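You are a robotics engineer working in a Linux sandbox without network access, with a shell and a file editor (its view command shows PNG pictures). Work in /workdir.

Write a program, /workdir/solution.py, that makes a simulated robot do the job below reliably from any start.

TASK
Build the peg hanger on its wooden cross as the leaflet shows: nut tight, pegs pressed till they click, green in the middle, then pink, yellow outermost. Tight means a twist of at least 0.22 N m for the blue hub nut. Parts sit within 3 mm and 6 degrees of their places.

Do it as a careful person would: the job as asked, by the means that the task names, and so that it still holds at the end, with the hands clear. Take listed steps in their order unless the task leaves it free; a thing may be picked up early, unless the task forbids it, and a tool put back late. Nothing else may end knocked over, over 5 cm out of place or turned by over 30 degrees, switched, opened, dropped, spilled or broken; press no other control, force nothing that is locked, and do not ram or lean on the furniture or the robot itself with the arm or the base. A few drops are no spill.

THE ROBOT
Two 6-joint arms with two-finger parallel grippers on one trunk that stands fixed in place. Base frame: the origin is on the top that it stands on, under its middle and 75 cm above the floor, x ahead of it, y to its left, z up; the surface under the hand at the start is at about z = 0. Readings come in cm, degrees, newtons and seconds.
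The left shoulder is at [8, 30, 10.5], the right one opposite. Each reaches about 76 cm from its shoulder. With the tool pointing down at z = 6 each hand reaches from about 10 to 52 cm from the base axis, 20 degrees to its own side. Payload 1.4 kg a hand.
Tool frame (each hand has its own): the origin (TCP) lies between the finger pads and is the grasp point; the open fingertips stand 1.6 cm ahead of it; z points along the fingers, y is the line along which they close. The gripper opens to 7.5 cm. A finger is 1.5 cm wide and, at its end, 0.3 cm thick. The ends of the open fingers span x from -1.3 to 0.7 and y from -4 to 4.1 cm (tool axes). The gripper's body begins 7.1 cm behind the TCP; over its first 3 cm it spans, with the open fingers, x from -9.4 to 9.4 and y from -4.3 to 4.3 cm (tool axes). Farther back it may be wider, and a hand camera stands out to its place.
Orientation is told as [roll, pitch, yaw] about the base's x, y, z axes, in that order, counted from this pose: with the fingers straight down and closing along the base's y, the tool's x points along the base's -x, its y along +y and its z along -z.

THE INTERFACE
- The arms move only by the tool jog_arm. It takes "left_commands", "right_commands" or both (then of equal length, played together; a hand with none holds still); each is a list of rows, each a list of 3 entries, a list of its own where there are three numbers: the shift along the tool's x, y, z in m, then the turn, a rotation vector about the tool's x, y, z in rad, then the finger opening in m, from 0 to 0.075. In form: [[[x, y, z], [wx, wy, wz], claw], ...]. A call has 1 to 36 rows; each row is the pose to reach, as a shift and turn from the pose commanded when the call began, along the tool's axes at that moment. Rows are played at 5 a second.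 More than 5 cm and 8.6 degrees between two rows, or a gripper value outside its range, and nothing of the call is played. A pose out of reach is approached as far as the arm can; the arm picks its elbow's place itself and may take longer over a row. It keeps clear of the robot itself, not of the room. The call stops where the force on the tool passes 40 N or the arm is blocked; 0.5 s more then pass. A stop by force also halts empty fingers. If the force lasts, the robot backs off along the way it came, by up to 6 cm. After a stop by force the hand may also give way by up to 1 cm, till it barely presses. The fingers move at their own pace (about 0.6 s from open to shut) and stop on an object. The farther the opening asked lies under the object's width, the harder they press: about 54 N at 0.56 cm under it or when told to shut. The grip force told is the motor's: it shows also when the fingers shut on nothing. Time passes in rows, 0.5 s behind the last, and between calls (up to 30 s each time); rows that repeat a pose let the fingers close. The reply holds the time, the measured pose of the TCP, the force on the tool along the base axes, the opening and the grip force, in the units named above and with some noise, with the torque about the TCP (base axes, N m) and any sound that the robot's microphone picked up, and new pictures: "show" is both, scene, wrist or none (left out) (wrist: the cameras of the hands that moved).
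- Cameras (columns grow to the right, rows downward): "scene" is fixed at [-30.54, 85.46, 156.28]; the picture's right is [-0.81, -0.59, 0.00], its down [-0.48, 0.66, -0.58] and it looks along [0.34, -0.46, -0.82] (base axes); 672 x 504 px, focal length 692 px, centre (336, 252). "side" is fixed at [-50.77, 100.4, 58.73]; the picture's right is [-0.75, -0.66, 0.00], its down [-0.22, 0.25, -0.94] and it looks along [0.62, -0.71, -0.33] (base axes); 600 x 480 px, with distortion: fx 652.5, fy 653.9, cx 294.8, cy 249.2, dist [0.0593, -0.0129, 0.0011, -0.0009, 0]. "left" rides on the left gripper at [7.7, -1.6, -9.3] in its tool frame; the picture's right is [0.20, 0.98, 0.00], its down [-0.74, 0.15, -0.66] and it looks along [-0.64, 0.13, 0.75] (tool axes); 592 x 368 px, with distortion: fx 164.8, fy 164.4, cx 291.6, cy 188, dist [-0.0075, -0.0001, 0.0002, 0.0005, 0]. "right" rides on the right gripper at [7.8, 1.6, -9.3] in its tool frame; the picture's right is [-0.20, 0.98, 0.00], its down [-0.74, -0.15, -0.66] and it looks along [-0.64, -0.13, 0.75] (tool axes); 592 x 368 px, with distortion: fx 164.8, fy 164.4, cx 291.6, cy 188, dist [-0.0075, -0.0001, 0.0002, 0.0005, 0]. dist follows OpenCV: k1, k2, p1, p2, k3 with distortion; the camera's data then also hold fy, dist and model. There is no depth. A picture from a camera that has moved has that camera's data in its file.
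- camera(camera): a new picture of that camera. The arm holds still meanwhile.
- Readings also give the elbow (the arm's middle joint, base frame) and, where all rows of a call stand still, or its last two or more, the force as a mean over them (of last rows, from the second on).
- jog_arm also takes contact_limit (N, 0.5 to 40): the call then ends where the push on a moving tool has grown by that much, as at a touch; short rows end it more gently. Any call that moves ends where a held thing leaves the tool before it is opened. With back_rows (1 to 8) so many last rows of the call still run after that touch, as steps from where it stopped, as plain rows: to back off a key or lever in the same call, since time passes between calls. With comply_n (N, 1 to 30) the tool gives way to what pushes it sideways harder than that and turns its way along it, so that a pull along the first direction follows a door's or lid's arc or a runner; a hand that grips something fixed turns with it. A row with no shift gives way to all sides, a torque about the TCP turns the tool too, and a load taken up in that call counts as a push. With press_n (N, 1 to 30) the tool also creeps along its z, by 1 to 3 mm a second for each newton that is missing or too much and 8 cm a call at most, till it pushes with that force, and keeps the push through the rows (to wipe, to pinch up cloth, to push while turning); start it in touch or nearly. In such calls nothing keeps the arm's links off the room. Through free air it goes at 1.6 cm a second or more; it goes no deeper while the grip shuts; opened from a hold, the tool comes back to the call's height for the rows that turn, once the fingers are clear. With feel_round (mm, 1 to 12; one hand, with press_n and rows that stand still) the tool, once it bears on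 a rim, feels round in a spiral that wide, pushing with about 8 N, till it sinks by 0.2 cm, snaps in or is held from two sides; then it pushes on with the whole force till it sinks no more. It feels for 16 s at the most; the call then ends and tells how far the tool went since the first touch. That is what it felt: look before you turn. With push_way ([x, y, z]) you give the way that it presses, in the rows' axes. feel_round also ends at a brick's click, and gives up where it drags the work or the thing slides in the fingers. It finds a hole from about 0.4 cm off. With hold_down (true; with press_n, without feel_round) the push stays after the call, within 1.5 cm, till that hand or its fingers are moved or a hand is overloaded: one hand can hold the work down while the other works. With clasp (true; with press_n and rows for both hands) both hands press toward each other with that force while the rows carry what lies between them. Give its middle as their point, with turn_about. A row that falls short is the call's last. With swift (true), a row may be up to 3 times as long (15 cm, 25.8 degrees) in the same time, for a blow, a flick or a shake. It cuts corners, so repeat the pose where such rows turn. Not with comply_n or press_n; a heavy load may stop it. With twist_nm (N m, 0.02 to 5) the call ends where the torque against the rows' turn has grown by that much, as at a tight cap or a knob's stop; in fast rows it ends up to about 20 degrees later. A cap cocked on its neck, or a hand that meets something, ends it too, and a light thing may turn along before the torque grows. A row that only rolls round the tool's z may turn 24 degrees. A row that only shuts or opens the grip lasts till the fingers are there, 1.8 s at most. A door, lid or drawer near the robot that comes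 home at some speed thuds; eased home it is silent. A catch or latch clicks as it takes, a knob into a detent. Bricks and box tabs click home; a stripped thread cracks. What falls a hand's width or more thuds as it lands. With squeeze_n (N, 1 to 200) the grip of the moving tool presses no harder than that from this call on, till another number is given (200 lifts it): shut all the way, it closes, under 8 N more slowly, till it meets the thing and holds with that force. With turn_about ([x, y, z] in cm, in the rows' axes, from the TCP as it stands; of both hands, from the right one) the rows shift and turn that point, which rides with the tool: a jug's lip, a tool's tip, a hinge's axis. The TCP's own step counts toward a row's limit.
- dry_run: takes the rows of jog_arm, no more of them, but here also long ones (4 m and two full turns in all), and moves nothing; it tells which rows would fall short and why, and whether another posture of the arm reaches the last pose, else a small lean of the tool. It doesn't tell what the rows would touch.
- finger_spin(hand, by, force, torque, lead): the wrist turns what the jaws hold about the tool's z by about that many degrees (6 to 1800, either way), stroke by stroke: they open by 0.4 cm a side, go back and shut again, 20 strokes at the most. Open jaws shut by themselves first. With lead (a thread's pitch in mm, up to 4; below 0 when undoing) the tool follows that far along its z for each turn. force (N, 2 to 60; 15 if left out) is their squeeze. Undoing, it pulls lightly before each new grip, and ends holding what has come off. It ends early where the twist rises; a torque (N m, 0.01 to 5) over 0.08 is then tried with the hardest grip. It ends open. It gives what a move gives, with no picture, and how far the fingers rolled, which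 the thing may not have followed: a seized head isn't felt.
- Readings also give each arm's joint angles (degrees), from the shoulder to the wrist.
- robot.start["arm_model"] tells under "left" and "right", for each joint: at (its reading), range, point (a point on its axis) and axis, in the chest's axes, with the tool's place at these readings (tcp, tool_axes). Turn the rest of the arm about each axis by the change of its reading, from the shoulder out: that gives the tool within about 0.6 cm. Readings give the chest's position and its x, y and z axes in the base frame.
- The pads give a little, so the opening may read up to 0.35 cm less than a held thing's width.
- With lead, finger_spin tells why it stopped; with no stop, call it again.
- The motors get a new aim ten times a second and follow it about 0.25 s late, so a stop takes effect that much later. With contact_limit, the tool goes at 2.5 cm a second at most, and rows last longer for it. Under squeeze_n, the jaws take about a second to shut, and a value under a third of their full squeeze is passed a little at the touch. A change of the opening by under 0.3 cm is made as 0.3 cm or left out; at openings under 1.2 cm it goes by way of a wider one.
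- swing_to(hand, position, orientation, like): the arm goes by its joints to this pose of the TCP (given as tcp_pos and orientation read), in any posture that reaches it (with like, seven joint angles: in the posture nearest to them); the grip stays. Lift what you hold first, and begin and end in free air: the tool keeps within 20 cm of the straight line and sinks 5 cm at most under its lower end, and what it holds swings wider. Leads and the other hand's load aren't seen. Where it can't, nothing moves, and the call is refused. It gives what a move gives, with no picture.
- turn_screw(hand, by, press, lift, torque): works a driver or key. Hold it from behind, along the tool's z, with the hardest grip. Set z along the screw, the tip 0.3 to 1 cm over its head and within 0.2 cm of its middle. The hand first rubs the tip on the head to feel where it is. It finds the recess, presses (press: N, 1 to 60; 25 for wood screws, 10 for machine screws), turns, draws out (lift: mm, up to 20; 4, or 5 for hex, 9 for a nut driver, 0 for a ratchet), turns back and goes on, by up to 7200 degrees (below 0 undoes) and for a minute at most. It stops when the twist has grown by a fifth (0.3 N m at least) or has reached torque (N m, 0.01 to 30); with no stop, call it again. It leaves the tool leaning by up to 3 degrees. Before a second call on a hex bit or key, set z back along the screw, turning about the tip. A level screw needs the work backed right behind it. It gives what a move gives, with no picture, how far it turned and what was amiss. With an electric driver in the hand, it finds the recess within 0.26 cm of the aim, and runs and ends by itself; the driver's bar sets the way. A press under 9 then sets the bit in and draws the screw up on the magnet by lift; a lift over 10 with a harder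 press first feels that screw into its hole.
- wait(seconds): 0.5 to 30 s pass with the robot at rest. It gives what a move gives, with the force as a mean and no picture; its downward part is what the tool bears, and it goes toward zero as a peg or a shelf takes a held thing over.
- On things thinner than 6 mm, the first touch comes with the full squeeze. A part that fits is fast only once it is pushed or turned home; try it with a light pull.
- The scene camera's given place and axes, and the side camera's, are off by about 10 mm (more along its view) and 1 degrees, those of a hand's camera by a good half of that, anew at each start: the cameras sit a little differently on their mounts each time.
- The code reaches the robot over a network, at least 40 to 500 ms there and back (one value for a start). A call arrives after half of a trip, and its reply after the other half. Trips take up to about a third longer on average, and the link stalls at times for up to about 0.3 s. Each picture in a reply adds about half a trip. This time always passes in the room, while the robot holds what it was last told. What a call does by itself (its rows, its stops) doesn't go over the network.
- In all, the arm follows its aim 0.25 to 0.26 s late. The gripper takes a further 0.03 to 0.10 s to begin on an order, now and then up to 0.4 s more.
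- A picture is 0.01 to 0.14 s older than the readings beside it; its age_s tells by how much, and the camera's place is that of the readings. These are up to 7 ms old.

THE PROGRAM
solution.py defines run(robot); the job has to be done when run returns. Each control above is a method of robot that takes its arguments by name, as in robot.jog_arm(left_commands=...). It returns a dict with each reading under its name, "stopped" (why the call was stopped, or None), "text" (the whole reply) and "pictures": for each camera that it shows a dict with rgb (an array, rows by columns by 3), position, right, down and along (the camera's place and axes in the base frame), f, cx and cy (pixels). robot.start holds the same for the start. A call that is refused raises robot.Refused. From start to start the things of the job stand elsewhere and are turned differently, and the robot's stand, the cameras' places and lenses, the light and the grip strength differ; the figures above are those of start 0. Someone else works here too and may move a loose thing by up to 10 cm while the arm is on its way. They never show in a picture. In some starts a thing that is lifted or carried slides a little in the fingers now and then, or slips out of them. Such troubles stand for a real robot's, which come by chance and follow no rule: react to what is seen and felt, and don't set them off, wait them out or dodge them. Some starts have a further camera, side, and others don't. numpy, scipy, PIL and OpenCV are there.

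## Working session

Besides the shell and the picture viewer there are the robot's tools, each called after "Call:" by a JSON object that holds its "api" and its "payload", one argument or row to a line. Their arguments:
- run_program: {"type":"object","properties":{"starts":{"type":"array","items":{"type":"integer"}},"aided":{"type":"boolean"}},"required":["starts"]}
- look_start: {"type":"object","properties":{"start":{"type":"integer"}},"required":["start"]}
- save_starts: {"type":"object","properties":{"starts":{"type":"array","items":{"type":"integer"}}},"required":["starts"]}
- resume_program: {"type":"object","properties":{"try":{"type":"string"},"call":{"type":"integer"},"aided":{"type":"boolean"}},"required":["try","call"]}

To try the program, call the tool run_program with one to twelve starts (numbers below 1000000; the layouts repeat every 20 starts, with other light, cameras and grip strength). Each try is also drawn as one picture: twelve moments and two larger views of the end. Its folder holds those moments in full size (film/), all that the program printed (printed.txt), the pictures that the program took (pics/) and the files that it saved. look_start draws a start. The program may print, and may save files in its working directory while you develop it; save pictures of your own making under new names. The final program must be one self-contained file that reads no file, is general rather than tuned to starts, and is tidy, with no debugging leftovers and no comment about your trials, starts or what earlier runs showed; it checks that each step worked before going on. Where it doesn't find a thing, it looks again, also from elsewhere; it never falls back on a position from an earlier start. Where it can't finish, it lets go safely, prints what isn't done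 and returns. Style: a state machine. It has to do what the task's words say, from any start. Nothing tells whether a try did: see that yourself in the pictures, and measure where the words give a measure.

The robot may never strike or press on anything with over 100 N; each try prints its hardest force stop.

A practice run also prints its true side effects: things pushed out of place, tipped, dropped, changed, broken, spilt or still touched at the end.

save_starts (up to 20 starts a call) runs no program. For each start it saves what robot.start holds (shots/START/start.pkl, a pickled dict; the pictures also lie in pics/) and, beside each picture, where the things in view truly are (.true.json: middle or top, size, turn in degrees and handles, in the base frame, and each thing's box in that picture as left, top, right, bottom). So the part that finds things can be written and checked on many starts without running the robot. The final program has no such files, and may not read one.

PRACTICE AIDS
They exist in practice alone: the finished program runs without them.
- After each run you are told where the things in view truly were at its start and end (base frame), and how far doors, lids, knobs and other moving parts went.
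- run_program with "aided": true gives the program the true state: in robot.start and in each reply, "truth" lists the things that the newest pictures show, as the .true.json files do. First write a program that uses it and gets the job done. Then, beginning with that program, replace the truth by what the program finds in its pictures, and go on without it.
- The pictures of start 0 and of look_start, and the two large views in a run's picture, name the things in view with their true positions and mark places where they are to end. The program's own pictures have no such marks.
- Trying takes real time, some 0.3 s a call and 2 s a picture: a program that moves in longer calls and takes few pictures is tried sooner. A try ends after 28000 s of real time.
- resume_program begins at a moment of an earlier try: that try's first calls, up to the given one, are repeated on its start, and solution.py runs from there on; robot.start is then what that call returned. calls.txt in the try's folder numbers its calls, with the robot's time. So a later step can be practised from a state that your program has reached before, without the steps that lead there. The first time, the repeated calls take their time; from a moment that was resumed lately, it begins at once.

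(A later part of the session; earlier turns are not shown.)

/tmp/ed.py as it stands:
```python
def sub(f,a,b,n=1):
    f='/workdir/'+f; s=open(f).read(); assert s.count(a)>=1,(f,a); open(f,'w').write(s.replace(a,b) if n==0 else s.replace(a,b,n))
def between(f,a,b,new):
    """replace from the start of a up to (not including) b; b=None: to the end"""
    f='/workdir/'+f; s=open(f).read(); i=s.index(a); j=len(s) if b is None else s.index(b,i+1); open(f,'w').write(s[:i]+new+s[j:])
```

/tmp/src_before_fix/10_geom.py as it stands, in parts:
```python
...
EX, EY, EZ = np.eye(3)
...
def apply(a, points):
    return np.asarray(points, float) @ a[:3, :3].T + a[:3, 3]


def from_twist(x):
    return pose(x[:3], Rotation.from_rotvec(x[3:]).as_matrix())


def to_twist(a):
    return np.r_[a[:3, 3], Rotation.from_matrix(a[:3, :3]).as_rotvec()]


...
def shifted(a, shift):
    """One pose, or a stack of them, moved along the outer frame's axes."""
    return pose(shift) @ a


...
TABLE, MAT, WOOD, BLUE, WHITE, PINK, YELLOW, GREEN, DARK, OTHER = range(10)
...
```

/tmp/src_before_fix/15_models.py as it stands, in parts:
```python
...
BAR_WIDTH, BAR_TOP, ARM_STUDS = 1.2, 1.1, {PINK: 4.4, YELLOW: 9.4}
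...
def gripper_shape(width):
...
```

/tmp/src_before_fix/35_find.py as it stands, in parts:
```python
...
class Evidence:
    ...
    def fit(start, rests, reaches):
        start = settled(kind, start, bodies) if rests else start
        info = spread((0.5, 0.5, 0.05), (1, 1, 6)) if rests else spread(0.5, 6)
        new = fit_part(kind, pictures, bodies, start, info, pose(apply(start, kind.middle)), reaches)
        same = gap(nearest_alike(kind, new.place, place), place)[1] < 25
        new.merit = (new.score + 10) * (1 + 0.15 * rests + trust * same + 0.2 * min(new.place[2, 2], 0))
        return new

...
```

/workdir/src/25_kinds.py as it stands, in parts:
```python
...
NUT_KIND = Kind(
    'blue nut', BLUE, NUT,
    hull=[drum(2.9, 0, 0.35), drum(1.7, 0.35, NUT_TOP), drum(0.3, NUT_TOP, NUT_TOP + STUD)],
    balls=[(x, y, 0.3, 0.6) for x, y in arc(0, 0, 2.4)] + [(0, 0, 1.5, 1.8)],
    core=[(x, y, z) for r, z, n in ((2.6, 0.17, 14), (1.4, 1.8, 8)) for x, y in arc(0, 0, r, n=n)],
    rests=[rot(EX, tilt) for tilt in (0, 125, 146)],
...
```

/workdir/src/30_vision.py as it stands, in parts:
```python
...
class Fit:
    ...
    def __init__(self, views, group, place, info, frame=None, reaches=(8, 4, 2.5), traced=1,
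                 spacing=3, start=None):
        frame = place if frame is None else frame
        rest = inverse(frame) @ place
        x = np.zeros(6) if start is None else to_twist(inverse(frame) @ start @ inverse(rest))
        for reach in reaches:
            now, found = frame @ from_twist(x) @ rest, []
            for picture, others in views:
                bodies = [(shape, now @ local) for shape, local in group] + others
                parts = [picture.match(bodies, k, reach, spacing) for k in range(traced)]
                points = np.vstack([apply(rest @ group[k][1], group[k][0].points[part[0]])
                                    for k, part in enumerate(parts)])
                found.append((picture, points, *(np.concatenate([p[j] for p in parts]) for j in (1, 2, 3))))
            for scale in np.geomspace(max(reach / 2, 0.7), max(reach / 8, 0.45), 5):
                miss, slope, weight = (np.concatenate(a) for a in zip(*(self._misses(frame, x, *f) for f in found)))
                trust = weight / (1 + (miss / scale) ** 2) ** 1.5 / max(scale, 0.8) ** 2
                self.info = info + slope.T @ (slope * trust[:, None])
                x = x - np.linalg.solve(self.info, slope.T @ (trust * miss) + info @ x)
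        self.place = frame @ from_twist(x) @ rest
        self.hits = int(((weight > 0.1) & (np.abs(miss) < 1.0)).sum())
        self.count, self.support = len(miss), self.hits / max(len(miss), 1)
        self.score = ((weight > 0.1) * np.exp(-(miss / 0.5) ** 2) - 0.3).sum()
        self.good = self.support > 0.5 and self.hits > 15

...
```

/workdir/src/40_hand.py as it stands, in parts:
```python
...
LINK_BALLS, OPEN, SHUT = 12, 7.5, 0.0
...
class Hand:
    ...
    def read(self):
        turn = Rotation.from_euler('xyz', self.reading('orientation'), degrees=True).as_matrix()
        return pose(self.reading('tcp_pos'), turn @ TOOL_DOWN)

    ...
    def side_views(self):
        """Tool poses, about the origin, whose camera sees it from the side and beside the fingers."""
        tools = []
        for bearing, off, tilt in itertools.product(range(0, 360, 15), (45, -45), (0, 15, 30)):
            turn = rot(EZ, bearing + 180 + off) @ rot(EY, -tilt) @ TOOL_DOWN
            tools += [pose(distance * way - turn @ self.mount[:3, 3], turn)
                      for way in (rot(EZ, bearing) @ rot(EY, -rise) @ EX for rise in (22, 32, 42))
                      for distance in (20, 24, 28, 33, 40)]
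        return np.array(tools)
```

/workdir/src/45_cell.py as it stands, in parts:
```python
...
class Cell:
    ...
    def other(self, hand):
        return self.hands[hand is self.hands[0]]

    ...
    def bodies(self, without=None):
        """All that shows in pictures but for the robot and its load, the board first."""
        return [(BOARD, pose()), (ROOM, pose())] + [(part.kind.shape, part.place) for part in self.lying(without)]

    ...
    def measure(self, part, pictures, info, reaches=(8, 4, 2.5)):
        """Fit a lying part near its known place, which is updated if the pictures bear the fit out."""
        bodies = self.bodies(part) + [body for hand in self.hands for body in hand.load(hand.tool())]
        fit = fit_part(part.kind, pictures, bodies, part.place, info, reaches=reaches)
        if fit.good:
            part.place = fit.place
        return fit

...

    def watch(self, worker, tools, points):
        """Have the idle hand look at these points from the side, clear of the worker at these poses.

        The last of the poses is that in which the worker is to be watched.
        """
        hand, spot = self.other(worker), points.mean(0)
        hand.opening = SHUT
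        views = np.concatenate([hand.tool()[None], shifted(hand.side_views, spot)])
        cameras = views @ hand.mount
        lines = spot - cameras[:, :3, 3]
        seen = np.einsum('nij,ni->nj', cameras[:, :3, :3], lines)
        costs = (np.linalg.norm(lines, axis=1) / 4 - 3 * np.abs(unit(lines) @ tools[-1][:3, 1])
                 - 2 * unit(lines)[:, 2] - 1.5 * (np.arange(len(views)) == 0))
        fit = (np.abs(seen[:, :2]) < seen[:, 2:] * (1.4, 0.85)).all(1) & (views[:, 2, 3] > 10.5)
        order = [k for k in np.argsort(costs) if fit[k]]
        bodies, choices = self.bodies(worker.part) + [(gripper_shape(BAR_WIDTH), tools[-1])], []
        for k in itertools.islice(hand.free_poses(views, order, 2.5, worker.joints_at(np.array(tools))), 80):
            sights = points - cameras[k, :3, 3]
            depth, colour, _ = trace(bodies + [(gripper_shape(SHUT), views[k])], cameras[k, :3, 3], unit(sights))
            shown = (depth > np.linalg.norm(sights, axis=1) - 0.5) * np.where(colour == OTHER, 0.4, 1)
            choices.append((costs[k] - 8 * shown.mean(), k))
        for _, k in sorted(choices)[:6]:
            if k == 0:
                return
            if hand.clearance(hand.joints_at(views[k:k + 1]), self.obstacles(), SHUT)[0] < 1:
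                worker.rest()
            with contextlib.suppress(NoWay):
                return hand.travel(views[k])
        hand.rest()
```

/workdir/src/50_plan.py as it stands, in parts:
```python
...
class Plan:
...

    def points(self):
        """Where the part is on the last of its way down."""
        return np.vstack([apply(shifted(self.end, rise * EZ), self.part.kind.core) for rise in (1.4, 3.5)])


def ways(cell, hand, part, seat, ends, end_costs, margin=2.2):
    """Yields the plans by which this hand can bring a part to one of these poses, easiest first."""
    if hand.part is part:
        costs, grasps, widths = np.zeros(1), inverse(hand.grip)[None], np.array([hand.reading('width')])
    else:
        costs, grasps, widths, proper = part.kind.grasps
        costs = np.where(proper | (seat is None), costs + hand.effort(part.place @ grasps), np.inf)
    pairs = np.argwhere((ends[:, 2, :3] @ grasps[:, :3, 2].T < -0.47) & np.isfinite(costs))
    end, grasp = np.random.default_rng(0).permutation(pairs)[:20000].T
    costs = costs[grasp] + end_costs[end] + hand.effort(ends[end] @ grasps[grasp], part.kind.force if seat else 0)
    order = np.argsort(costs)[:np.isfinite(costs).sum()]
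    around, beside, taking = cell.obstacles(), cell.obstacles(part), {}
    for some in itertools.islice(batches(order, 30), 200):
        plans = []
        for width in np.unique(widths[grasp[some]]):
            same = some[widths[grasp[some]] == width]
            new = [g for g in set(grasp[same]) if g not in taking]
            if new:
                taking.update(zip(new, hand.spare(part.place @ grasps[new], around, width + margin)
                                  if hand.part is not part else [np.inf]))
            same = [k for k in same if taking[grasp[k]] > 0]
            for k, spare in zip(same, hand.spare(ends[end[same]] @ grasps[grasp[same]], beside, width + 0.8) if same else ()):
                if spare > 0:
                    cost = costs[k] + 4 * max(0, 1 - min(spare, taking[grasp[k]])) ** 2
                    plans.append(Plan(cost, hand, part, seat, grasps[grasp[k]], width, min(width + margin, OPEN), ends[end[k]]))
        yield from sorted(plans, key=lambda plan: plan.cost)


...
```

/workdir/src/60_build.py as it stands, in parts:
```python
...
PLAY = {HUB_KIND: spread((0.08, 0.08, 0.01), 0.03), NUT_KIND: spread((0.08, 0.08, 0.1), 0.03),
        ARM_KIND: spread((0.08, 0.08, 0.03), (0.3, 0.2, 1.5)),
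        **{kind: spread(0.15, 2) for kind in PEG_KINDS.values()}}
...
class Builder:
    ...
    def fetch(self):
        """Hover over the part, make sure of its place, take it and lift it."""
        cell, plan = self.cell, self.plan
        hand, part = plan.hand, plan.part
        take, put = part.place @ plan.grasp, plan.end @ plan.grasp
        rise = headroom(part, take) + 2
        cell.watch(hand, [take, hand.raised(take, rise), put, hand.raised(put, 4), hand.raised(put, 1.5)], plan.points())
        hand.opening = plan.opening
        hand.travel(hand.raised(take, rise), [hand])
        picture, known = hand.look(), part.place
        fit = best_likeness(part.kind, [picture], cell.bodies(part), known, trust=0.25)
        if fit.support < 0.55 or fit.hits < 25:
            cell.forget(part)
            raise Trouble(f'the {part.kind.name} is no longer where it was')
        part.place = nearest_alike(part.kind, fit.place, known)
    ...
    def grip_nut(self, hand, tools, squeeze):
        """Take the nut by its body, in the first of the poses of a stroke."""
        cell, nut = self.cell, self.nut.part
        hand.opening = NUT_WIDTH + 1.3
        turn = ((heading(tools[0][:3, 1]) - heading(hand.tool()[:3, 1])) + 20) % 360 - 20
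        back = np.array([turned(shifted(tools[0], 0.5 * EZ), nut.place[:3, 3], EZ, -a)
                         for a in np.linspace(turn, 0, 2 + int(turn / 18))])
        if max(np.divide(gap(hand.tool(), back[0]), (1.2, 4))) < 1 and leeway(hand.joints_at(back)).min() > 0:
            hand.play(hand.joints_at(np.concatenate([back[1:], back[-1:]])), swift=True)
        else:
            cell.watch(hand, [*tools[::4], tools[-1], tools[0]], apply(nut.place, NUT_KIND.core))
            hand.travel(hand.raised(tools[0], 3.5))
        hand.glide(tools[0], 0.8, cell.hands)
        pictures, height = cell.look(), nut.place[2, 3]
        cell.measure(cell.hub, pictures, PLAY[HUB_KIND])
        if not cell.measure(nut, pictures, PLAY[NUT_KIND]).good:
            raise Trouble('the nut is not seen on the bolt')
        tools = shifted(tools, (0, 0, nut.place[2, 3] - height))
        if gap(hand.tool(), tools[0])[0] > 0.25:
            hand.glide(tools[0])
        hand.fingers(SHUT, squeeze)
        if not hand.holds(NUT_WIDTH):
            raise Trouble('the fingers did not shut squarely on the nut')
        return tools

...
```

```bash
cd /workdir; export OMP_NUM_THREADS=1; cat > /tmp/e.py <<'E'
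exec(open('/workdir/dev/ed.py').read())
sub('src/30_vision.py',"self.place = frame @ from_twist(x) @ rest","self.place = from_twist(to_twist(frame @ from_twist(x) @ rest))")
sub('src/40_hand.py',"for rise in (22, 32, 42))","for rise in (12, 22, 32, 42))")
between('src/45_cell.py',"    def watch(","        hand.opening = SHUT",'''    def watch(self, worker, tools, kind, places):
        """Have the idle hand look from the side at where a part will be, clear of the worker's poses.

        The last of the poses is that in which the worker is to be watched.
        """
        points = np.vstack([apply(place, kind.core) for place in places])
        hand, spot = self.other(worker), points.mean(0)
        alike = (WHITE, OTHER) if kind.colour == WHITE else (kind.colour,)
''')
sub('src/45_cell.py',"np.where(colour == OTHER, 0.4, 1)","np.where(np.isin(colour, alike), 0.3, 1)")
sub('src/45_cell.py',"""            sights = points""","""            sights = points""")
sub('src/45_cell.py',"bodies, choices = self.bodies(worker.part) + [(gripper_shape(BAR_WIDTH), tools[-1])], []","""bodies = [body for body in self.bodies() if body[1] is not places[0]] + [(gripper_shape(BAR_WIDTH), tools[-1])]
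        choices = []""")
between('src/50_plan.py',"    def points(self):","def ways(",'''    def approach(self):
        """The part's poses on the last of its way down."""
        return [shifted(self.end, rise * EZ) for rise in (1.4, 3.5)]


''')
sub('src/60_build.py',"plan.points())","part.kind, plan.approach())",0)
sub('src/60_build.py',"apply(nut.place, NUT_KIND.core))","NUT_KIND, [nut.place])")
sub('src/60_build.py',"""        if not cell.measure(nut, pictures, PLAY[NUT_KIND]).good:
""","""        fit = cell.measure(nut, pictures, PLAY[NUT_KIND])
        if fit.count > 30 and not fit.good:
""")
E
python /tmp/e.py; python dev/build.py; (timeout 570 python dev/mock.py 7 > /tmp/m7.txt 2>&1 &); timeout 570 python dev/mock.py 4 > /tmp/m4.txt 2>&1; for f in /tmp/m4.txt /tmp/m7.txt; do tail -n 3 $f | cut -c1-200; grep -E '^[A-Z_]+:' $f | sort | uniq -c; done
```

```text
2061 lines
    shut 323 1.25 54
CARRY n=325 t=579 cpu=383 
    sight 326 [-0.09 -0.03  3.89] [-1.2  1.1 -0.2]
    push 337 F [-0.4, -0.2, -0.7]
CHOOSE n=340 t=599 cpu=387 
FETCH n=340 t=599 cpu=391 left yellow peg cost 3.2 seat grasp [ 0.57 -0.    3.81] lean 44/44 open 3.5 end [ 0.33 11.77  9.4 ]
      1 SET_DOWN: the left hand finds no clear way
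```

```bash
cd /workdir; for f in /tmp/m4.txt /tmp/m7.txt; do echo $f; grep -E '^(FETCH|SET_DOWN|RECOVER)' $f | cut -c1-140; done
```

```text
/tmp/m4.txt
FETCH n=11 t=31 cpu=67 left white arm cost 1.4 seat grasp [3.11 0.   1.71] lean 12/12 open 3.4 end [2.41 0.   8.3 ]
FETCH n=30 t=56 cpu=86 right white arm cost 3.3 seat grasp [2.82 0.   1.59] lean 28/28 open 3.4 end [0.  2.4 8.3]
FETCH n=49 t=85 cpu=103 left white arm cost 2.2 seat grasp [3.2  0.   2.04] lean 12/12 open 3.4 end [ 0.  -2.4  8.3]
FETCH n=68 t=114 cpu=125 left white arm cost 42.2 DETOUR grasp [7.79 1.33 0.55] lean 20/39 open 3.3 end [-9.56  8.48  2.14]
SET_DOWN n=76 t=129 cpu=130 left white arm cost 42.2 DETOUR grasp [7.79 1.33 0.55] lean 20/39 open 3.3 end [-9.56  8.48  2.14]
FETCH n=90 t=166 cpu=161 left white arm cost 0.8 seat grasp [ 3.45 -0.    1.75] lean 0/0 open 3.4 end [-2.39 -0.    8.3 ]
FETCH n=114 t=218 cpu=194 left blue nut cost 1.3 seat grasp [ 0.03 -0.01  2.4 ] lean 4/4 open 5.6 end [ 0.01  0.   10.5 ]
FETCH n=233 t=434 cpu=281 right green peg cost 1.7 seat grasp [ 0.49 -0.    4.07] lean 16/16 open 3.5 end [ 0.   -0.   11.49]
FETCH n=250 t=459 cpu=303 right pink peg cost 1.9 seat grasp [ 0.49 -0.    4.07] lean 16/16 open 3.5 end [ 6.76 -0.16  9.41]
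FETCH n=266 t=483 cpu=321 right pink peg cost 1.8 seat grasp [-0.49  0.    4.07] lean 16/16 open 3.5 end [0.16 6.72 9.37]
FETCH n=283 t=508 cpu=339 right pink peg cost 1.2 seat grasp [ 0.43 -0.    4.17] lean 4/4 open 3.5 end [-0.15 -6.77  9.4 ]
FETCH n=299 t=531 cpu=353 right pink peg cost 2.2 seat grasp [-0.4  0.   4.2] lean 0/0 open 3.5 end [-6.77  0.16  9.41]
FETCH n=318 t=567 cpu=379 right yellow peg cost 2.1 seat grasp [ 0.51 -0.    4.04] lean 20/20 open 3.5 end [11.79 -0.35  9.41]
/tmp/m7.txt
FETCH n=11 t=31 cpu=65 left white arm cost 2.6 seat grasp [3.1  0.   2.02] lean 16/16 open 3.4 end [ 2.41 -0.01  8.3 ]
FETCH n=30 t=60 cpu=84 left white arm cost 1.5 seat grasp [ 3.45 -0.    1.75] lean 0/0 open 3.4 end [0.  2.4 8.3]
FETCH n=50 t=92 cpu=103 right white arm cost 4.8 seat grasp [ 4.23 -0.    1.39] lean 44/44 open 3.4 end [ 0.01 -2.4   8.3 ]
FETCH n=70 t=123 cpu=125 left white arm cost 5.5 DETOUR grasp [3.4  0.   2.05] lean 4/4 open 1.8 end [-10.    -4.67   0.76]
SET_DOWN n=77 t=135 cpu=129 left white arm cost 5.5 DETOUR grasp [3.4  0.   2.05] lean 4/4 open 1.8 end [-10.    -4.67   0.76]
SET_DOWN: the left hand finds no clear way
RECOVER n=78 t=139 cpu=135 
SET_DOWN n=78 t=139 cpu=135 left white arm cost 4.6 DETOUR grasp [3.4  0.   2.09] lean 4/4 open 3.4 end [-3.25 -6.83  0.76]
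FETCH n=86 t=157 cpu=151 right white arm cost 2.5 seat grasp [ 3.8 -0.   2. ] lean 20/20 open 3.4 end [-2.41  0.03  8.29]
FETCH n=109 t=201 cpu=186 left blue nut cost 1.6 seat grasp [-0.27 -0.1   2.36] lean 12/12 open 5.6 end [-0.  -0.  10.5]
FETCH n=236 t=433 cpu=283 right green peg cost 2.1 seat grasp [-0.51  0.    4.04] lean 20/20 open 3.5 end [ 0.   -0.01 11.49]
FETCH n=253 t=459 cpu=301 right pink peg cost 2.1 seat grasp [ 0.53 -0.    4.  ] lean 24/24 open 3.5 end [ 6.79 -0.16  9.41]
FETCH n=269 t=482 cpu=317 right pink peg cost 2.1 seat grasp [-0.51  0.    4.04] lean 20/20 open 3.5 end [0.17 6.77 9.41]
FETCH n=286 t=508 cpu=333 right pink peg cost 1.4 seat grasp [ 0.45 -0.    4.14] lean 8/8 open 3.5 end [-0.16 -6.83  9.4 ]
FETCH n=305 t=540 cpu=348 right pink peg cost 1.6 seat grasp [-0.47  0.    4.11] lean 12/12 open 3.5 end [-6.78  0.15  9.41]
FETCH n=323 t=571 cpu=373 right yellow peg cost 3.5 seat grasp [-0.54  0.    5.37] lean 29/28 open 3.5 end [11.79 -0.35  9.41]
FETCH n=340 t=599 cpu=391 left yellow peg cost 3.2 seat grasp [ 0.57 -0.    3.81] lean 44/44 open 3.5 end [ 0.33 11.77  9.4 ]
```

Call:
{"api": "run_program", "payload": {
  "starts": [0,13,6,9],
  "aided": true
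}}

```text
start 0: the program ran to its end; ended at 987 s after 430 calls; force stops 0; side effects: none; picture: runs/011_start0/film.png
truly, at the start (base frame, cm): white hanger arm middle [23.5, 37.0, 1.8], turned 17.0 degrees; white hanger arm middle [44.4, 22.4, 2.4], turned 170.0 degrees; white hanger arm middle [38.2, 31.0, 2.7], turned 0.0 degrees; white hanger arm middle [28.2, 24.8, 1.8], turned 97.0 degrees; blue hub nut middle [39.2, 45.8, 1.5], turned -36.0 degrees; green hanger peg middle [41.5, -21.0, 4.5], turned -90.0 degrees; pink hanger peg middle [27.5, -15.0, 4.5], turned -90.0 degrees; pink hanger peg middle [27.5, -27.0, 4.5], turned -90.0 degrees; pink hanger peg middle [34.5, -21.0, 4.5], turned -90.0 degrees; pink hanger peg middle [41.5, -27.0, 4.5], turned -90.0 degrees; yellow hanger peg middle [27.5, -21.0, 4.5], turned -90.0 degrees; yellow hanger peg middle [34.5, -15.0, 4.5], turned -90.0 degrees; yellow hanger peg middle [34.5, -27.0, 4.5], turned -90.0 degrees; yellow hanger peg middle [41.5, -15.0, 4.5], turned -90.0 degrees; blue hanger hub middle [35.0, 4.0, 5.9], turned -90.0 degrees; pale blue wash basin middle [58.0, -48.7, 5.0], turned -90.0 degrees
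truly, at the end (base frame, cm): white hanger arm middle [35.0, -3.1, 9.3], turned -89.0 degrees; white hanger arm middle [35.1, 11.2, 9.3], turned 91.0 degrees; white hanger arm middle [42.2, 4.0, 9.3], turned 0.0 degrees; white hanger arm middle [27.9, 4.4, 9.3], turned 177.0 degrees; blue hub nut middle [35.0, 4.1, 10.9], turned 32.0 degrees; green hanger peg middle [35.0, 4.1, 14.6], turned -89.0 degrees; pink hanger peg middle [41.8, 4.0, 12.5], turned -1.0 degrees; pink hanger peg middle [35.0, -2.7, 12.5], turned -89.0 degrees; pink hanger peg middle [35.1, 10.9, 12.5], turned -90.0 degrees; pink hanger peg middle [28.2, 4.4, 12.5], turned 178.0 degrees; yellow hanger peg middle [35.1, 15.9, 12.5], turned -89.0 degrees; yellow hanger peg middle [35.1, -7.7, 12.5], turned -89.0 degrees; yellow hanger peg middle [23.3, 4.6, 12.5], turned -2.0 degrees; yellow hanger peg middle [46.8, 4.0, 12.5], turned -178.0 degrees; clothes peg middle [24.9, -72.9, 11.0], turned -92.0 degrees; clothes peg jaw middle [23.8, -72.9, 11.0], turned to -0.0 degrees (shut 0.0, open 18.0)
truly, parts that move: clothes peg jaw turns from 0 (shut) to 18 (open) degrees: -0 at the start, -0 to -0 on the way, -0 at the end
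The hanger is built.
END t=987 calls=430 cpu=185 rss=277 setbacks=0.0 {}

start 13: the program ran to its end; ended at 1087 s after 420 calls; force stops 0; side effects: none; picture: runs/011_start13/film.png
truly, at the start (base frame, cm): white hanger arm middle [31.2, 34.4, 1.8], turned -121.0 degrees; white hanger arm middle [42.3, 54.2, 1.4], turned -54.0 degrees; white hanger arm middle [35.2, 52.9, 1.8], turned -101.0 degrees; white hanger arm middle [28.8, 48.9, 1.8], turned 83.0 degrees; blue hub nut middle [19.9, 41.0, 2.0], turned -170.0 degrees; green hanger peg middle [41.5, -11.0, 4.5], turned -90.0 degrees; pink hanger peg middle [27.5, -5.0, 4.5], turned -90.0 degrees; pink hanger peg middle [27.5, -17.0, 4.5], turned -90.0 degrees; pink hanger peg middle [34.5, -11.0, 4.5], turned -90.0 degrees; pink hanger peg middle [41.5, -17.0, 4.5], turned -90.0 degrees; yellow hanger peg middle [27.5, -11.0, 4.5], turned -90.0 degrees; yellow hanger peg middle [34.5, -5.0, 4.5], turned -90.0 degrees; yellow hanger peg middle [34.5, -17.0, 4.5], turned -90.0 degrees; yellow hanger peg middle [41.5, -5.0, 4.5], turned -90.0 degrees; small orange t-shirt middle [57.9, -39.6, 3.6], its own corners (two of the hem, then the upper outer ends) [[66.5, -38.2, 0.6], [58.7, -40.0, 0.5], [53.1, -29.7, 0.5], [63.6, -47.0, 0.5]], the middle of its top edge [48.9, -36.8, 0.6], 21% lying open; pale blue wash basin middle [58.0, -38.7, 5.0], turned -90.0 degrees
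truly, at the end (base frame, cm): white hanger arm middle [35.2, 21.0, 9.3], turned 90.0 degrees; white hanger arm middle [34.6, 6.7, 9.3], turned -92.0 degrees; white hanger arm middle [27.9, 14.1, 9.3], turned 180.0 degrees; white hanger arm middle [42.1, 13.6, 9.3], turned -1.0 degrees; blue hub nut middle [35.0, 13.9, 10.8], turned 18.0 degrees; green hanger peg middle [35.0, 13.9, 14.6], turned -91.0 degrees; pink hanger peg middle [35.2, 20.7, 12.5], turned 90.0 degrees; pink hanger peg middle [28.2, 14.1, 12.5], turned 0.0 degrees; pink hanger peg middle [41.8, 13.7, 12.5], turned -2.0 degrees; pink hanger peg middle [34.7, 7.1, 12.5], turned -93.0 degrees; yellow hanger peg middle [35.2, 25.7, 12.5], turned -92.0 degrees; yellow hanger peg middle [34.5, 2.1, 12.5], turned -92.0 degrees; yellow hanger peg middle [23.2, 14.1, 12.5], turned -1.0 degrees; yellow hanger peg middle [46.8, 13.6, 12.5], turned -2.0 degrees; clothes peg middle [24.9, -62.9, 11.0], turned -92.0 degrees; clothes peg jaw middle [23.8, -62.9, 11.0], turned to -0.0 degrees (shut 0.0, open 18.0)
truly, parts that move: clothes peg jaw turns from 0 (shut) to 18 (open) degrees: -0 at the start, -0 to -0 on the way, -0 at the end
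The hanger is built.
END t=1087 calls=420 cpu=175 rss=273 setbacks=0.0 {}

start 6: the program ran to its end; ended at 1690 s after 643 calls; force stops 0; side effects: none; picture: runs/011_start6/film.png
truly, at the start (base frame, cm): white hanger arm middle [33.2, 12.0, 2.7], turned 0.0 degrees; white hanger arm middle [33.2, 16.5, 2.7], turned 0.0 degrees; white hanger arm middle [24.7, 15.6, 1.8], turned -85.0 degrees; white hanger arm middle [32.2, 23.9, 2.3], turned -62.0 degrees; blue hub nut middle [17.9, 19.5, 2.3], turned 111.0 degrees; green hanger peg middle [36.5, -31.0, 4.5], turned -90.0 degrees; pink hanger peg middle [22.5, -25.0, 4.5], turned -90.0 degrees; pink hanger peg middle [22.5, -37.0, 4.5], turned -90.0 degrees; pink hanger peg middle [29.5, -31.0, 4.5], turned -90.0 degrees; pink hanger peg middle [36.5, -37.0, 4.5], turned -90.0 degrees; yellow hanger peg middle [22.5, -31.0, 4.5], turned -90.0 degrees; yellow hanger peg middle [29.5, -25.0, 4.5], turned -90.0 degrees; yellow hanger peg middle [29.5, -37.0, 4.5], turned -90.0 degrees; yellow hanger peg middle [36.5, -25.0, 4.5], turned -90.0 degrees; blue hanger hub middle [30.0, -6.0, 5.9], turned -90.0 degrees; peg hanger board middle [30.0, -6.0, 4.1], turned -90.0 degrees
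truly, at the end (base frame, cm): white hanger arm middle [30.2, 1.0, 9.3], turned 90.0 degrees; white hanger arm middle [37.1, -6.3, 9.3], turned 0.0 degrees; white hanger arm middle [29.7, -13.3, 9.3], turned -91.0 degrees; white hanger arm middle [22.8, -5.8, 9.3], turned 179.0 degrees; blue hub nut middle [30.0, -6.1, 10.9], turned -53.0 degrees; green hanger peg middle [30.0, -6.1, 14.6], turned 89.0 degrees; pink hanger peg middle [23.2, -5.8, 12.5], turned 179.0 degrees; pink hanger peg middle [29.7, -12.9, 12.5], turned 89.0 degrees; pink hanger peg middle [36.8, -6.3, 12.5], turned 1.0 degrees; pink hanger peg middle [30.2, 0.6, 12.5], turned 89.0 degrees; yellow hanger peg middle [38.1, -15.0, 3.9], turned -29.0 degrees; yellow hanger peg middle [29.6, -17.9, 12.5], turned -90.0 degrees; yellow hanger peg middle [41.8, -6.3, 12.5], turned 1.0 degrees; yellow hanger peg middle [30.2, 5.6, 12.5], turned -92.0 degrees; small orange t-shirt middle [52.9, -59.6, 3.6], its own corners (two of the hem, then the upper outer ends) [[61.5, -58.2, 0.6], [53.7, -60.0, 0.5], [48.1, -49.7, 0.5], [58.6, -67.0, 0.5]], the middle of its top edge [43.9, -56.8, 0.6], 21% lying open; pale blue wash basin middle [53.0, -58.7, 5.0], turned -90.0 degrees
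Not done: a yellow peg is not on
END t=1690 calls=643 cpu=554 rss=273 setbacks=8.2 {'SET_DOWN: the right hand finds no clear way': 2}

start 9: the program ran to its end; ended at 1169 s after 499 calls; force stops 0; side effects: none; picture: runs/011_start9/film.png
truly, at the start (base frame, cm): white hanger arm middle [27.2, 47.0, 2.4], turned 1.0 degrees; white hanger arm middle [33.2, 36.5, 2.7], turned 0.0 degrees; white hanger arm middle [30.6, 51.4, 1.0], turned -4.0 degrees; white hanger arm middle [17.1, 43.6, 1.8], turned -4.0 degrees; blue hub nut middle [17.1, 32.2, 2.3], turned 171.0 degrees; green hanger peg middle [36.5, -11.0, 4.5], turned -90.0 degrees; pink hanger peg middle [22.5, -5.0, 4.5], turned -90.0 degrees; pink hanger peg middle [22.5, -17.0, 4.5], turned -90.0 degrees; pink hanger peg middle [29.5, -11.0, 4.5], turned -90.0 degrees; pink hanger peg middle [36.5, -17.0, 4.5], turned -90.0 degrees; yellow hanger peg middle [22.5, -11.0, 4.5], turned -90.0 degrees; yellow hanger peg middle [29.5, -5.0, 4.5], turned -90.0 degrees; yellow hanger peg middle [29.5, -17.0, 4.5], turned -90.0 degrees; yellow hanger peg middle [36.5, -5.0, 4.5], turned -90.0 degrees; small orange t-shirt middle [52.9, -39.6, 3.6], its own corners (two of the hem, then the upper outer ends) [[61.5, -38.2, 0.6], [53.7, -40.0, 0.5], [48.1, -29.7, 0.5], [58.6, -47.0, 0.5]], the middle of its top edge [43.9, -36.8, 0.6], 21% lying open; blue hanger hub middle [30.0, 14.0, 5.9], turned -90.0 degrees
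truly, at the end (base frame, cm): white hanger arm middle [29.7, 6.8, 9.3], turned -91.0 degrees; white hanger arm middle [37.1, 14.0, 9.3], turned 2.0 degrees; white hanger arm middle [22.8, 14.1, 9.3], turned 179.0 degrees; white hanger arm middle [30.0, 21.1, 9.3], turned 92.0 degrees; blue hub nut middle [30.0, 14.0, 10.8], turned -81.0 degrees; green hanger peg middle [30.0, 14.0, 14.6], turned -92.0 degrees; pink hanger peg middle [30.0, 20.7, 12.5], turned -90.0 degrees; pink hanger peg middle [29.8, 7.2, 12.5], turned -90.0 degrees; pink hanger peg middle [36.7, 14.0, 12.5], turned 0.0 degrees; pink hanger peg middle [23.2, 14.1, 12.5], turned -2.0 degrees; yellow hanger peg middle [29.6, 2.2, 12.5], turned -91.0 degrees; yellow hanger peg middle [32.7, -6.4, 1.7], turned -119.0 degrees; yellow hanger peg middle [29.8, 25.7, 12.5], turned -89.0 degrees; yellow hanger peg middle [41.7, 14.1, 12.5], turned 0.0 degrees; clothes peg jaw middle [27.1, -62.8, 11.0], turned to -0.0 degrees (shut 0.0, open 18.0); clothes peg middle [28.2, -62.8, 11.0], turned -89.0 degrees
truly, parts that move: clothes peg jaw turns from 0 (shut) to 18 (open) degrees: -0 at the start, -0 to -0 on the way, -0 at the end
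Not done: a yellow peg is not on
END t=1169 calls=498 cpu=246 rss=271 setbacks=8.9 {'FETCH: the fingers do not get down to the white arm': 1, 'FETCH: the blue nut is no longer where it was': 1, 'FETCH: the green peg is no longer where it was': 1, 'SURVEY: jog_arm was refused: row 1 steps farther than a row can; nothing moved': 1, 'FETCH: the yellow peg is not between the fingers': 1, 'CHOOSE: no yellow peg lies where a hand can take it': 3}
```

View /workdir/runs/011_start0/film.png

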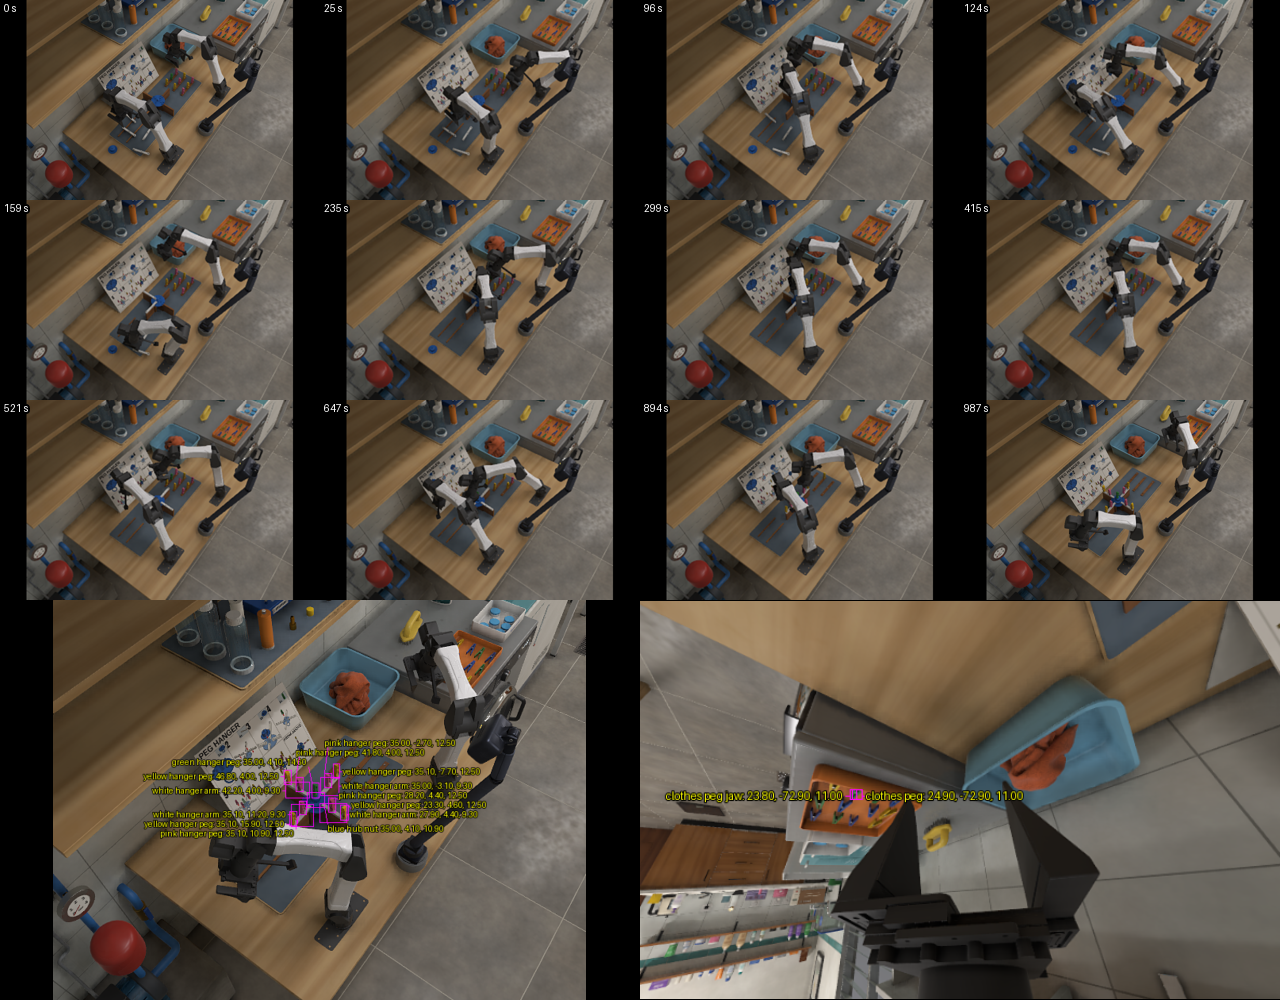

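```bash
cd /workdir; for k in 0 13 6 9; do echo == $k; awk '/^TIGHTEN/{f=1} /^CHOOSE/{f=0} f' runs/011_start$k/trace.txt | cut -c1-130; grep -B4 -m1 ^TIGHTEN runs/011_start$k/trace.txt | cut -c1-130; done
```

```text
== 0
TIGHTEN n=191 t=472 cpu=97 
    shut 196 3.27 54.0
    turn 197 yaw 104.2 M [-0.04, 0.01, 0.06] F [-0.9, 0.6, 0.0] [(10.9, 40.0), (5.9, -91.0)]
    turn 198 yaw 101.5 M [-0.02, -0.09, 0.25] F [-2.1, 0.7, -0.2] [(10.9, 37.0), (5.9, -94.0)]
    turn 199 yaw 100.1 M [0.08, -0.08, 0.32] F [-1.7, 0.3, -0.8] [(10.9, 36.0), (5.9, -94.0)]
    turn 200 yaw 98.5 M [0.15, -0.04, 0.34] F [-1.6, 0.5, -0.5] [(10.9, 35.0), (5.9, -94.0)]
    turn 201 yaw 96.5 M [0.09, -0.03, 0.35] F [-3.4, 2.1, -1.0] [(10.9, 32.0), (5.9, -94.0)]
    turn 202 yaw 94.7 M [0.03, 0.03, 0.36] F [-0.9, 0.3, 0.3] [(10.9, 31.0), (5.9, -94.0)]
    turn 203 yaw 94.2 M [-0.04, 0.01, 0.64] F [-1.6, 1.3, 0.0] [(10.9, 30.0), (5.9, -94.0)]
    turn 204 yaw 94.4 M [-0.07, -0.04, 0.53] F [1.8, -1.7, 0.9] [(10.9, 31.0), (5.9, -94.0)]
    turn 205 yaw 94.8 M [-0.01, -0.07, 0.37] F [-0.5, 0.3, 0.8] [(10.9, 31.0), (5.9, -94.0)]
    turn 206 yaw 95.1 M [0.0, -0.08, 0.15] F [-2.1, 0.7, 0.2] [(10.9, 31.0), (5.9, -93.0)]
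    turn 207 yaw 96.0 M [0.06, -0.01, 0.0] F [3.4, -3.0, 1.1] [(10.9, 32.0), (5.9, -93.0)]
    turn 209 yaw 96.4 M [0.03, 0.02, -0.04] F [-0.3, -0.6, 0.5] [(10.9, 32.0), (5.9, -92.0)]
    shut 188 3.32 14.2
    turn 189 yaw 16.9 M [0.03, -0.12, 0.08] F [-0.1, -0.9, 0.5] [(10.9, 99.0), (5.9, -93.0)]
    ! 190 None stopped in row 11 (left hand): the torque grew by the amount asked; the commanded pose is now the measured one 
    turn 190 yaw -47.1 M [0.1, 0.04, -0.09] F [2.0, -1.7, 1.1] [(10.9, 43.0), (5.9, -88.0)]
TIGHTEN n=191 t=472 cpu=97 
== 13
TIGHTEN n=186 t=535 cpu=102 
    shut 190 3.22 59.2
    turn 191 yaw 111.3 M [-0.01, 0.02, 0.03] F [0.5, -0.8, -0.7] [(10.9, 33.0), (5.9, -93.0)]
    turn 192 yaw 109.8 M [0.06, 0.11, 0.34] F [-1.9, 0.8, 0.3] [(10.9, 32.0), (5.9, -94.0)]
    turn 193 yaw 106.8 M [-0.1, -0.15, 0.14] F [-1.7, 0.8, -0.4] [(10.9, 29.0), (5.9, -93.0)]
    turn 194 yaw 103.4 M [0.09, 0.13, 0.16] F [-0.3, -0.7, -0.1] [(10.9, 26.0), (5.9, -93.0)]
    turn 195 yaw 101.7 M [0.11, 0.16, 0.18] F [0.2, -0.3, -0.3] [(10.9, 24.0), (5.9, -93.0)]
    turn 196 yaw 100.1 M [0.17, 0.1, 0.22] F [-0.5, -1.0, -0.3] [(10.9, 23.0), (5.9, -93.0)]
    turn 197 yaw 98.1 M [-0.01, -0.07, 0.29] F [-0.1, -0.4, 0.4] [(10.9, 21.0), (5.9, -94.0)]
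    turn 198 yaw 96.7 M [0.15, 0.16, 0.36] F [-1.0, 0.8, -0.6] [(10.9, 20.0), (5.9, -94.0)]
    turn 199 yaw 94.8 M [-0.05, -0.05, 0.41] F [-2.2, 0.4, 0.2] [(10.9, 18.0), (5.9, -94.0)]
    turn 200 yaw 93.1 M [0.15, 0.02, 0.48] F [-0.8, -0.8, -1.2] [(10.9, 17.0), (5.9, -94.0)]
    turn 201 yaw 93.2 M [0.06, 0.09, 0.27] F [0.6, -1.4, 0.0] [(10.9, 17.0), (5.9, -94.0)]
    turn 202 yaw 93.4 M [-0.01, 0.04, 0.15] F [0.5, -0.2, -0.2] [(10.9, 17.0), (5.9, -93.0)]
    turn 203 yaw 94.0 M [-0.02, -0.01, -0.02] F [0.0, 0.5, -0.9] [(10.9, 17.0), (5.9, -93.0)]
    turn 205 yaw 94.9 M [-0.07, 0.03, -0.04] F [1.2, -0.1, 0.5] [(10.9, 18.0), (5.9, -92.0)]
    shut 183 3.31 9.5
    turn 184 yaw 23.4 M [0.01, 0.04, 0.08] F [1.5, -2.2, 1.5] [(10.9, 75.0), (5.9, -93.0)]
    ! 185 None stopped in row 11 (left hand): the torque grew by the amount asked; the commanded pose is now the measured one 
    turn 185 yaw -40.9 M [0.05, -0.02, -0.03] F [-1.1, 2.4, -0.6] [(10.9, 35.0), (5.9, -91.0)]
TIGHTEN n=186 t=535 cpu=102 
== 6
TIGHTEN n=202 t=519 cpu=119 
    shut 205 3.24 53.5
    turn 206 yaw -163.8 M [0.17, 0.0, 0.16] F [-0.3, -2.0, 0.4] [(10.9, -52.0), (5.9, -93.0)]
    turn 207 yaw -164.7 M [0.1, 0.11, 0.33] F [-0.6, -2.3, -1.0] [(10.9, -53.0), (5.9, -94.0)]
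    turn 208 yaw -165.9 M [0.09, 0.11, 0.44] F [0.9, -2.3, 0.0] [(10.9, -54.0), (5.9, -94.0)]
    turn 209 yaw -165.8 M [0.06, 0.07, 0.37] F [-1.5, -1.7, -0.3] [(10.9, -54.0), (5.9, -94.0)]
    turn 210 yaw -165.4 M [0.05, 0.1, 0.19] F [0.4, -0.7, 0.2] [(10.9, -54.0), (5.9, -94.0)]
    turn 211 yaw -165.1 M [0.02, -0.03, -0.05] F [1.0, 1.5, 0.6] [(10.9, -54.0), (5.9, -93.0)]
    shut 199 3.33 14.1
    turn 200 yaw 107.7 M [0.0, 0.0, 0.08] F [1.6, 3.0, 1.9] [(10.9, -11.0), (5.9, -93.0)]
    ! 201 None stopped in row 9 (right hand): the torque grew by the amount asked; the commanded pose is now the measured one 
    turn 201 yaw 52.2 M [-0.02, 0.08, -0.04] F [-1.7, -0.8, 0.6] [(10.9, -50.0), (5.9, -92.0)]
TIGHTEN n=202 t=519 cpu=119 
== 9
TIGHTEN n=245 t=600 cpu=127 
    shut 248 3.27 57.0
    turn 249 yaw 111.5 M [-0.02, 0.0, 0.03] F [-2.8, 1.9, -0.5] [(10.9, -62.0), (5.9, -92.0)]
    turn 250 yaw 108.2 M [0.03, -0.01, 0.06] F [-0.1, 0.6, 0.6] [(10.9, -65.0), (5.9, -93.0)]
    turn 251 yaw 104.6 M [-0.07, -0.02, 0.08] F [-4.4, 1.8, -0.1] [(10.9, -69.0), (5.9, -93.0)]
    turn 252 yaw 101.3 M [-0.04, 0.01, 0.18] F [2.2, -1.1, 1.3] [(10.9, -72.0), (5.9, -93.0)]
    turn 253 yaw 99.7 M [-0.07, -0.13, 0.13] F [-1.9, 0.8, -0.7] [(10.9, -73.0), (5.9, -93.0)]
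    turn 254 yaw 97.0 M [0.15, 0.2, 0.18] F [-0.6, -0.9, 0.3] [(10.9, -76.0), (5.9, -93.0)]
    turn 255 yaw 95.2 M [-0.02, 0.07, 0.26] F [-1.4, 0.6, 0.7] [(10.9, -78.0), (5.9, -94.0)]
    turn 256 yaw 93.5 M [-0.01, 0.07, 0.39] F [-0.4, -0.4, 0.1] [(10.9, -80.0), (5.9, -94.0)]
    turn 257 yaw 91.9 M [-0.04, 0.15, 0.36] F [-0.5, 1.4, 0.0] [(10.9, -81.0), (5.9, -94.0)]
    turn 258 yaw 90.3 M [-0.03, 0.11, 0.42] F [0.2, 0.6, -0.4] [(10.9, -82.0), (5.9, -94.0)]
    turn 259 yaw 88.1 M [-0.02, 0.03, 0.42] F [-1.3, 0.9, 0.3] [(10.9, -83.0), (5.9, -94.0)]
    turn 260 yaw 88.2 M [-0.03, 0.01, 0.28] F [0.2, -0.1, 0.3] [(10.9, -83.0), (5.9, -94.0)]
    turn 261 yaw 88.6 M [-0.02, -0.01, 0.13] F [-0.8, -0.1, 0.1] [(10.9, -83.0), (5.9, -93.0)]
    turn 262 yaw 89.2 M [-0.02, 0.03, -0.08] F [0.6, -1.4, -0.1] [(10.9, -83.0), (5.9, -93.0)]
    turn 264 yaw 90.3 M [-0.04, 0.02, 0.0] F [2.7, -2.0, -1.0] [(10.9, -82.0), (5.9, -92.0)]
    shut 242 3.27 15.4
    turn 243 yaw 23.9 M [0.09, 0.07, 0.09] F [2.1, -1.5, 2.7] [(10.9, -18.0), (5.9, -93.0)]
    ! 244 None stopped in row 8 (left hand): the torque grew by the amount asked; the commanded pose is now the measured one 
    turn 244 yaw -17.3 M [0.0, 0.06, -0.1] F [-0.5, 1.5, -0.3] [(10.9, -60.0), (5.9, -90.0)]
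TIGHTEN n=245 t=600 cpu=127 
```

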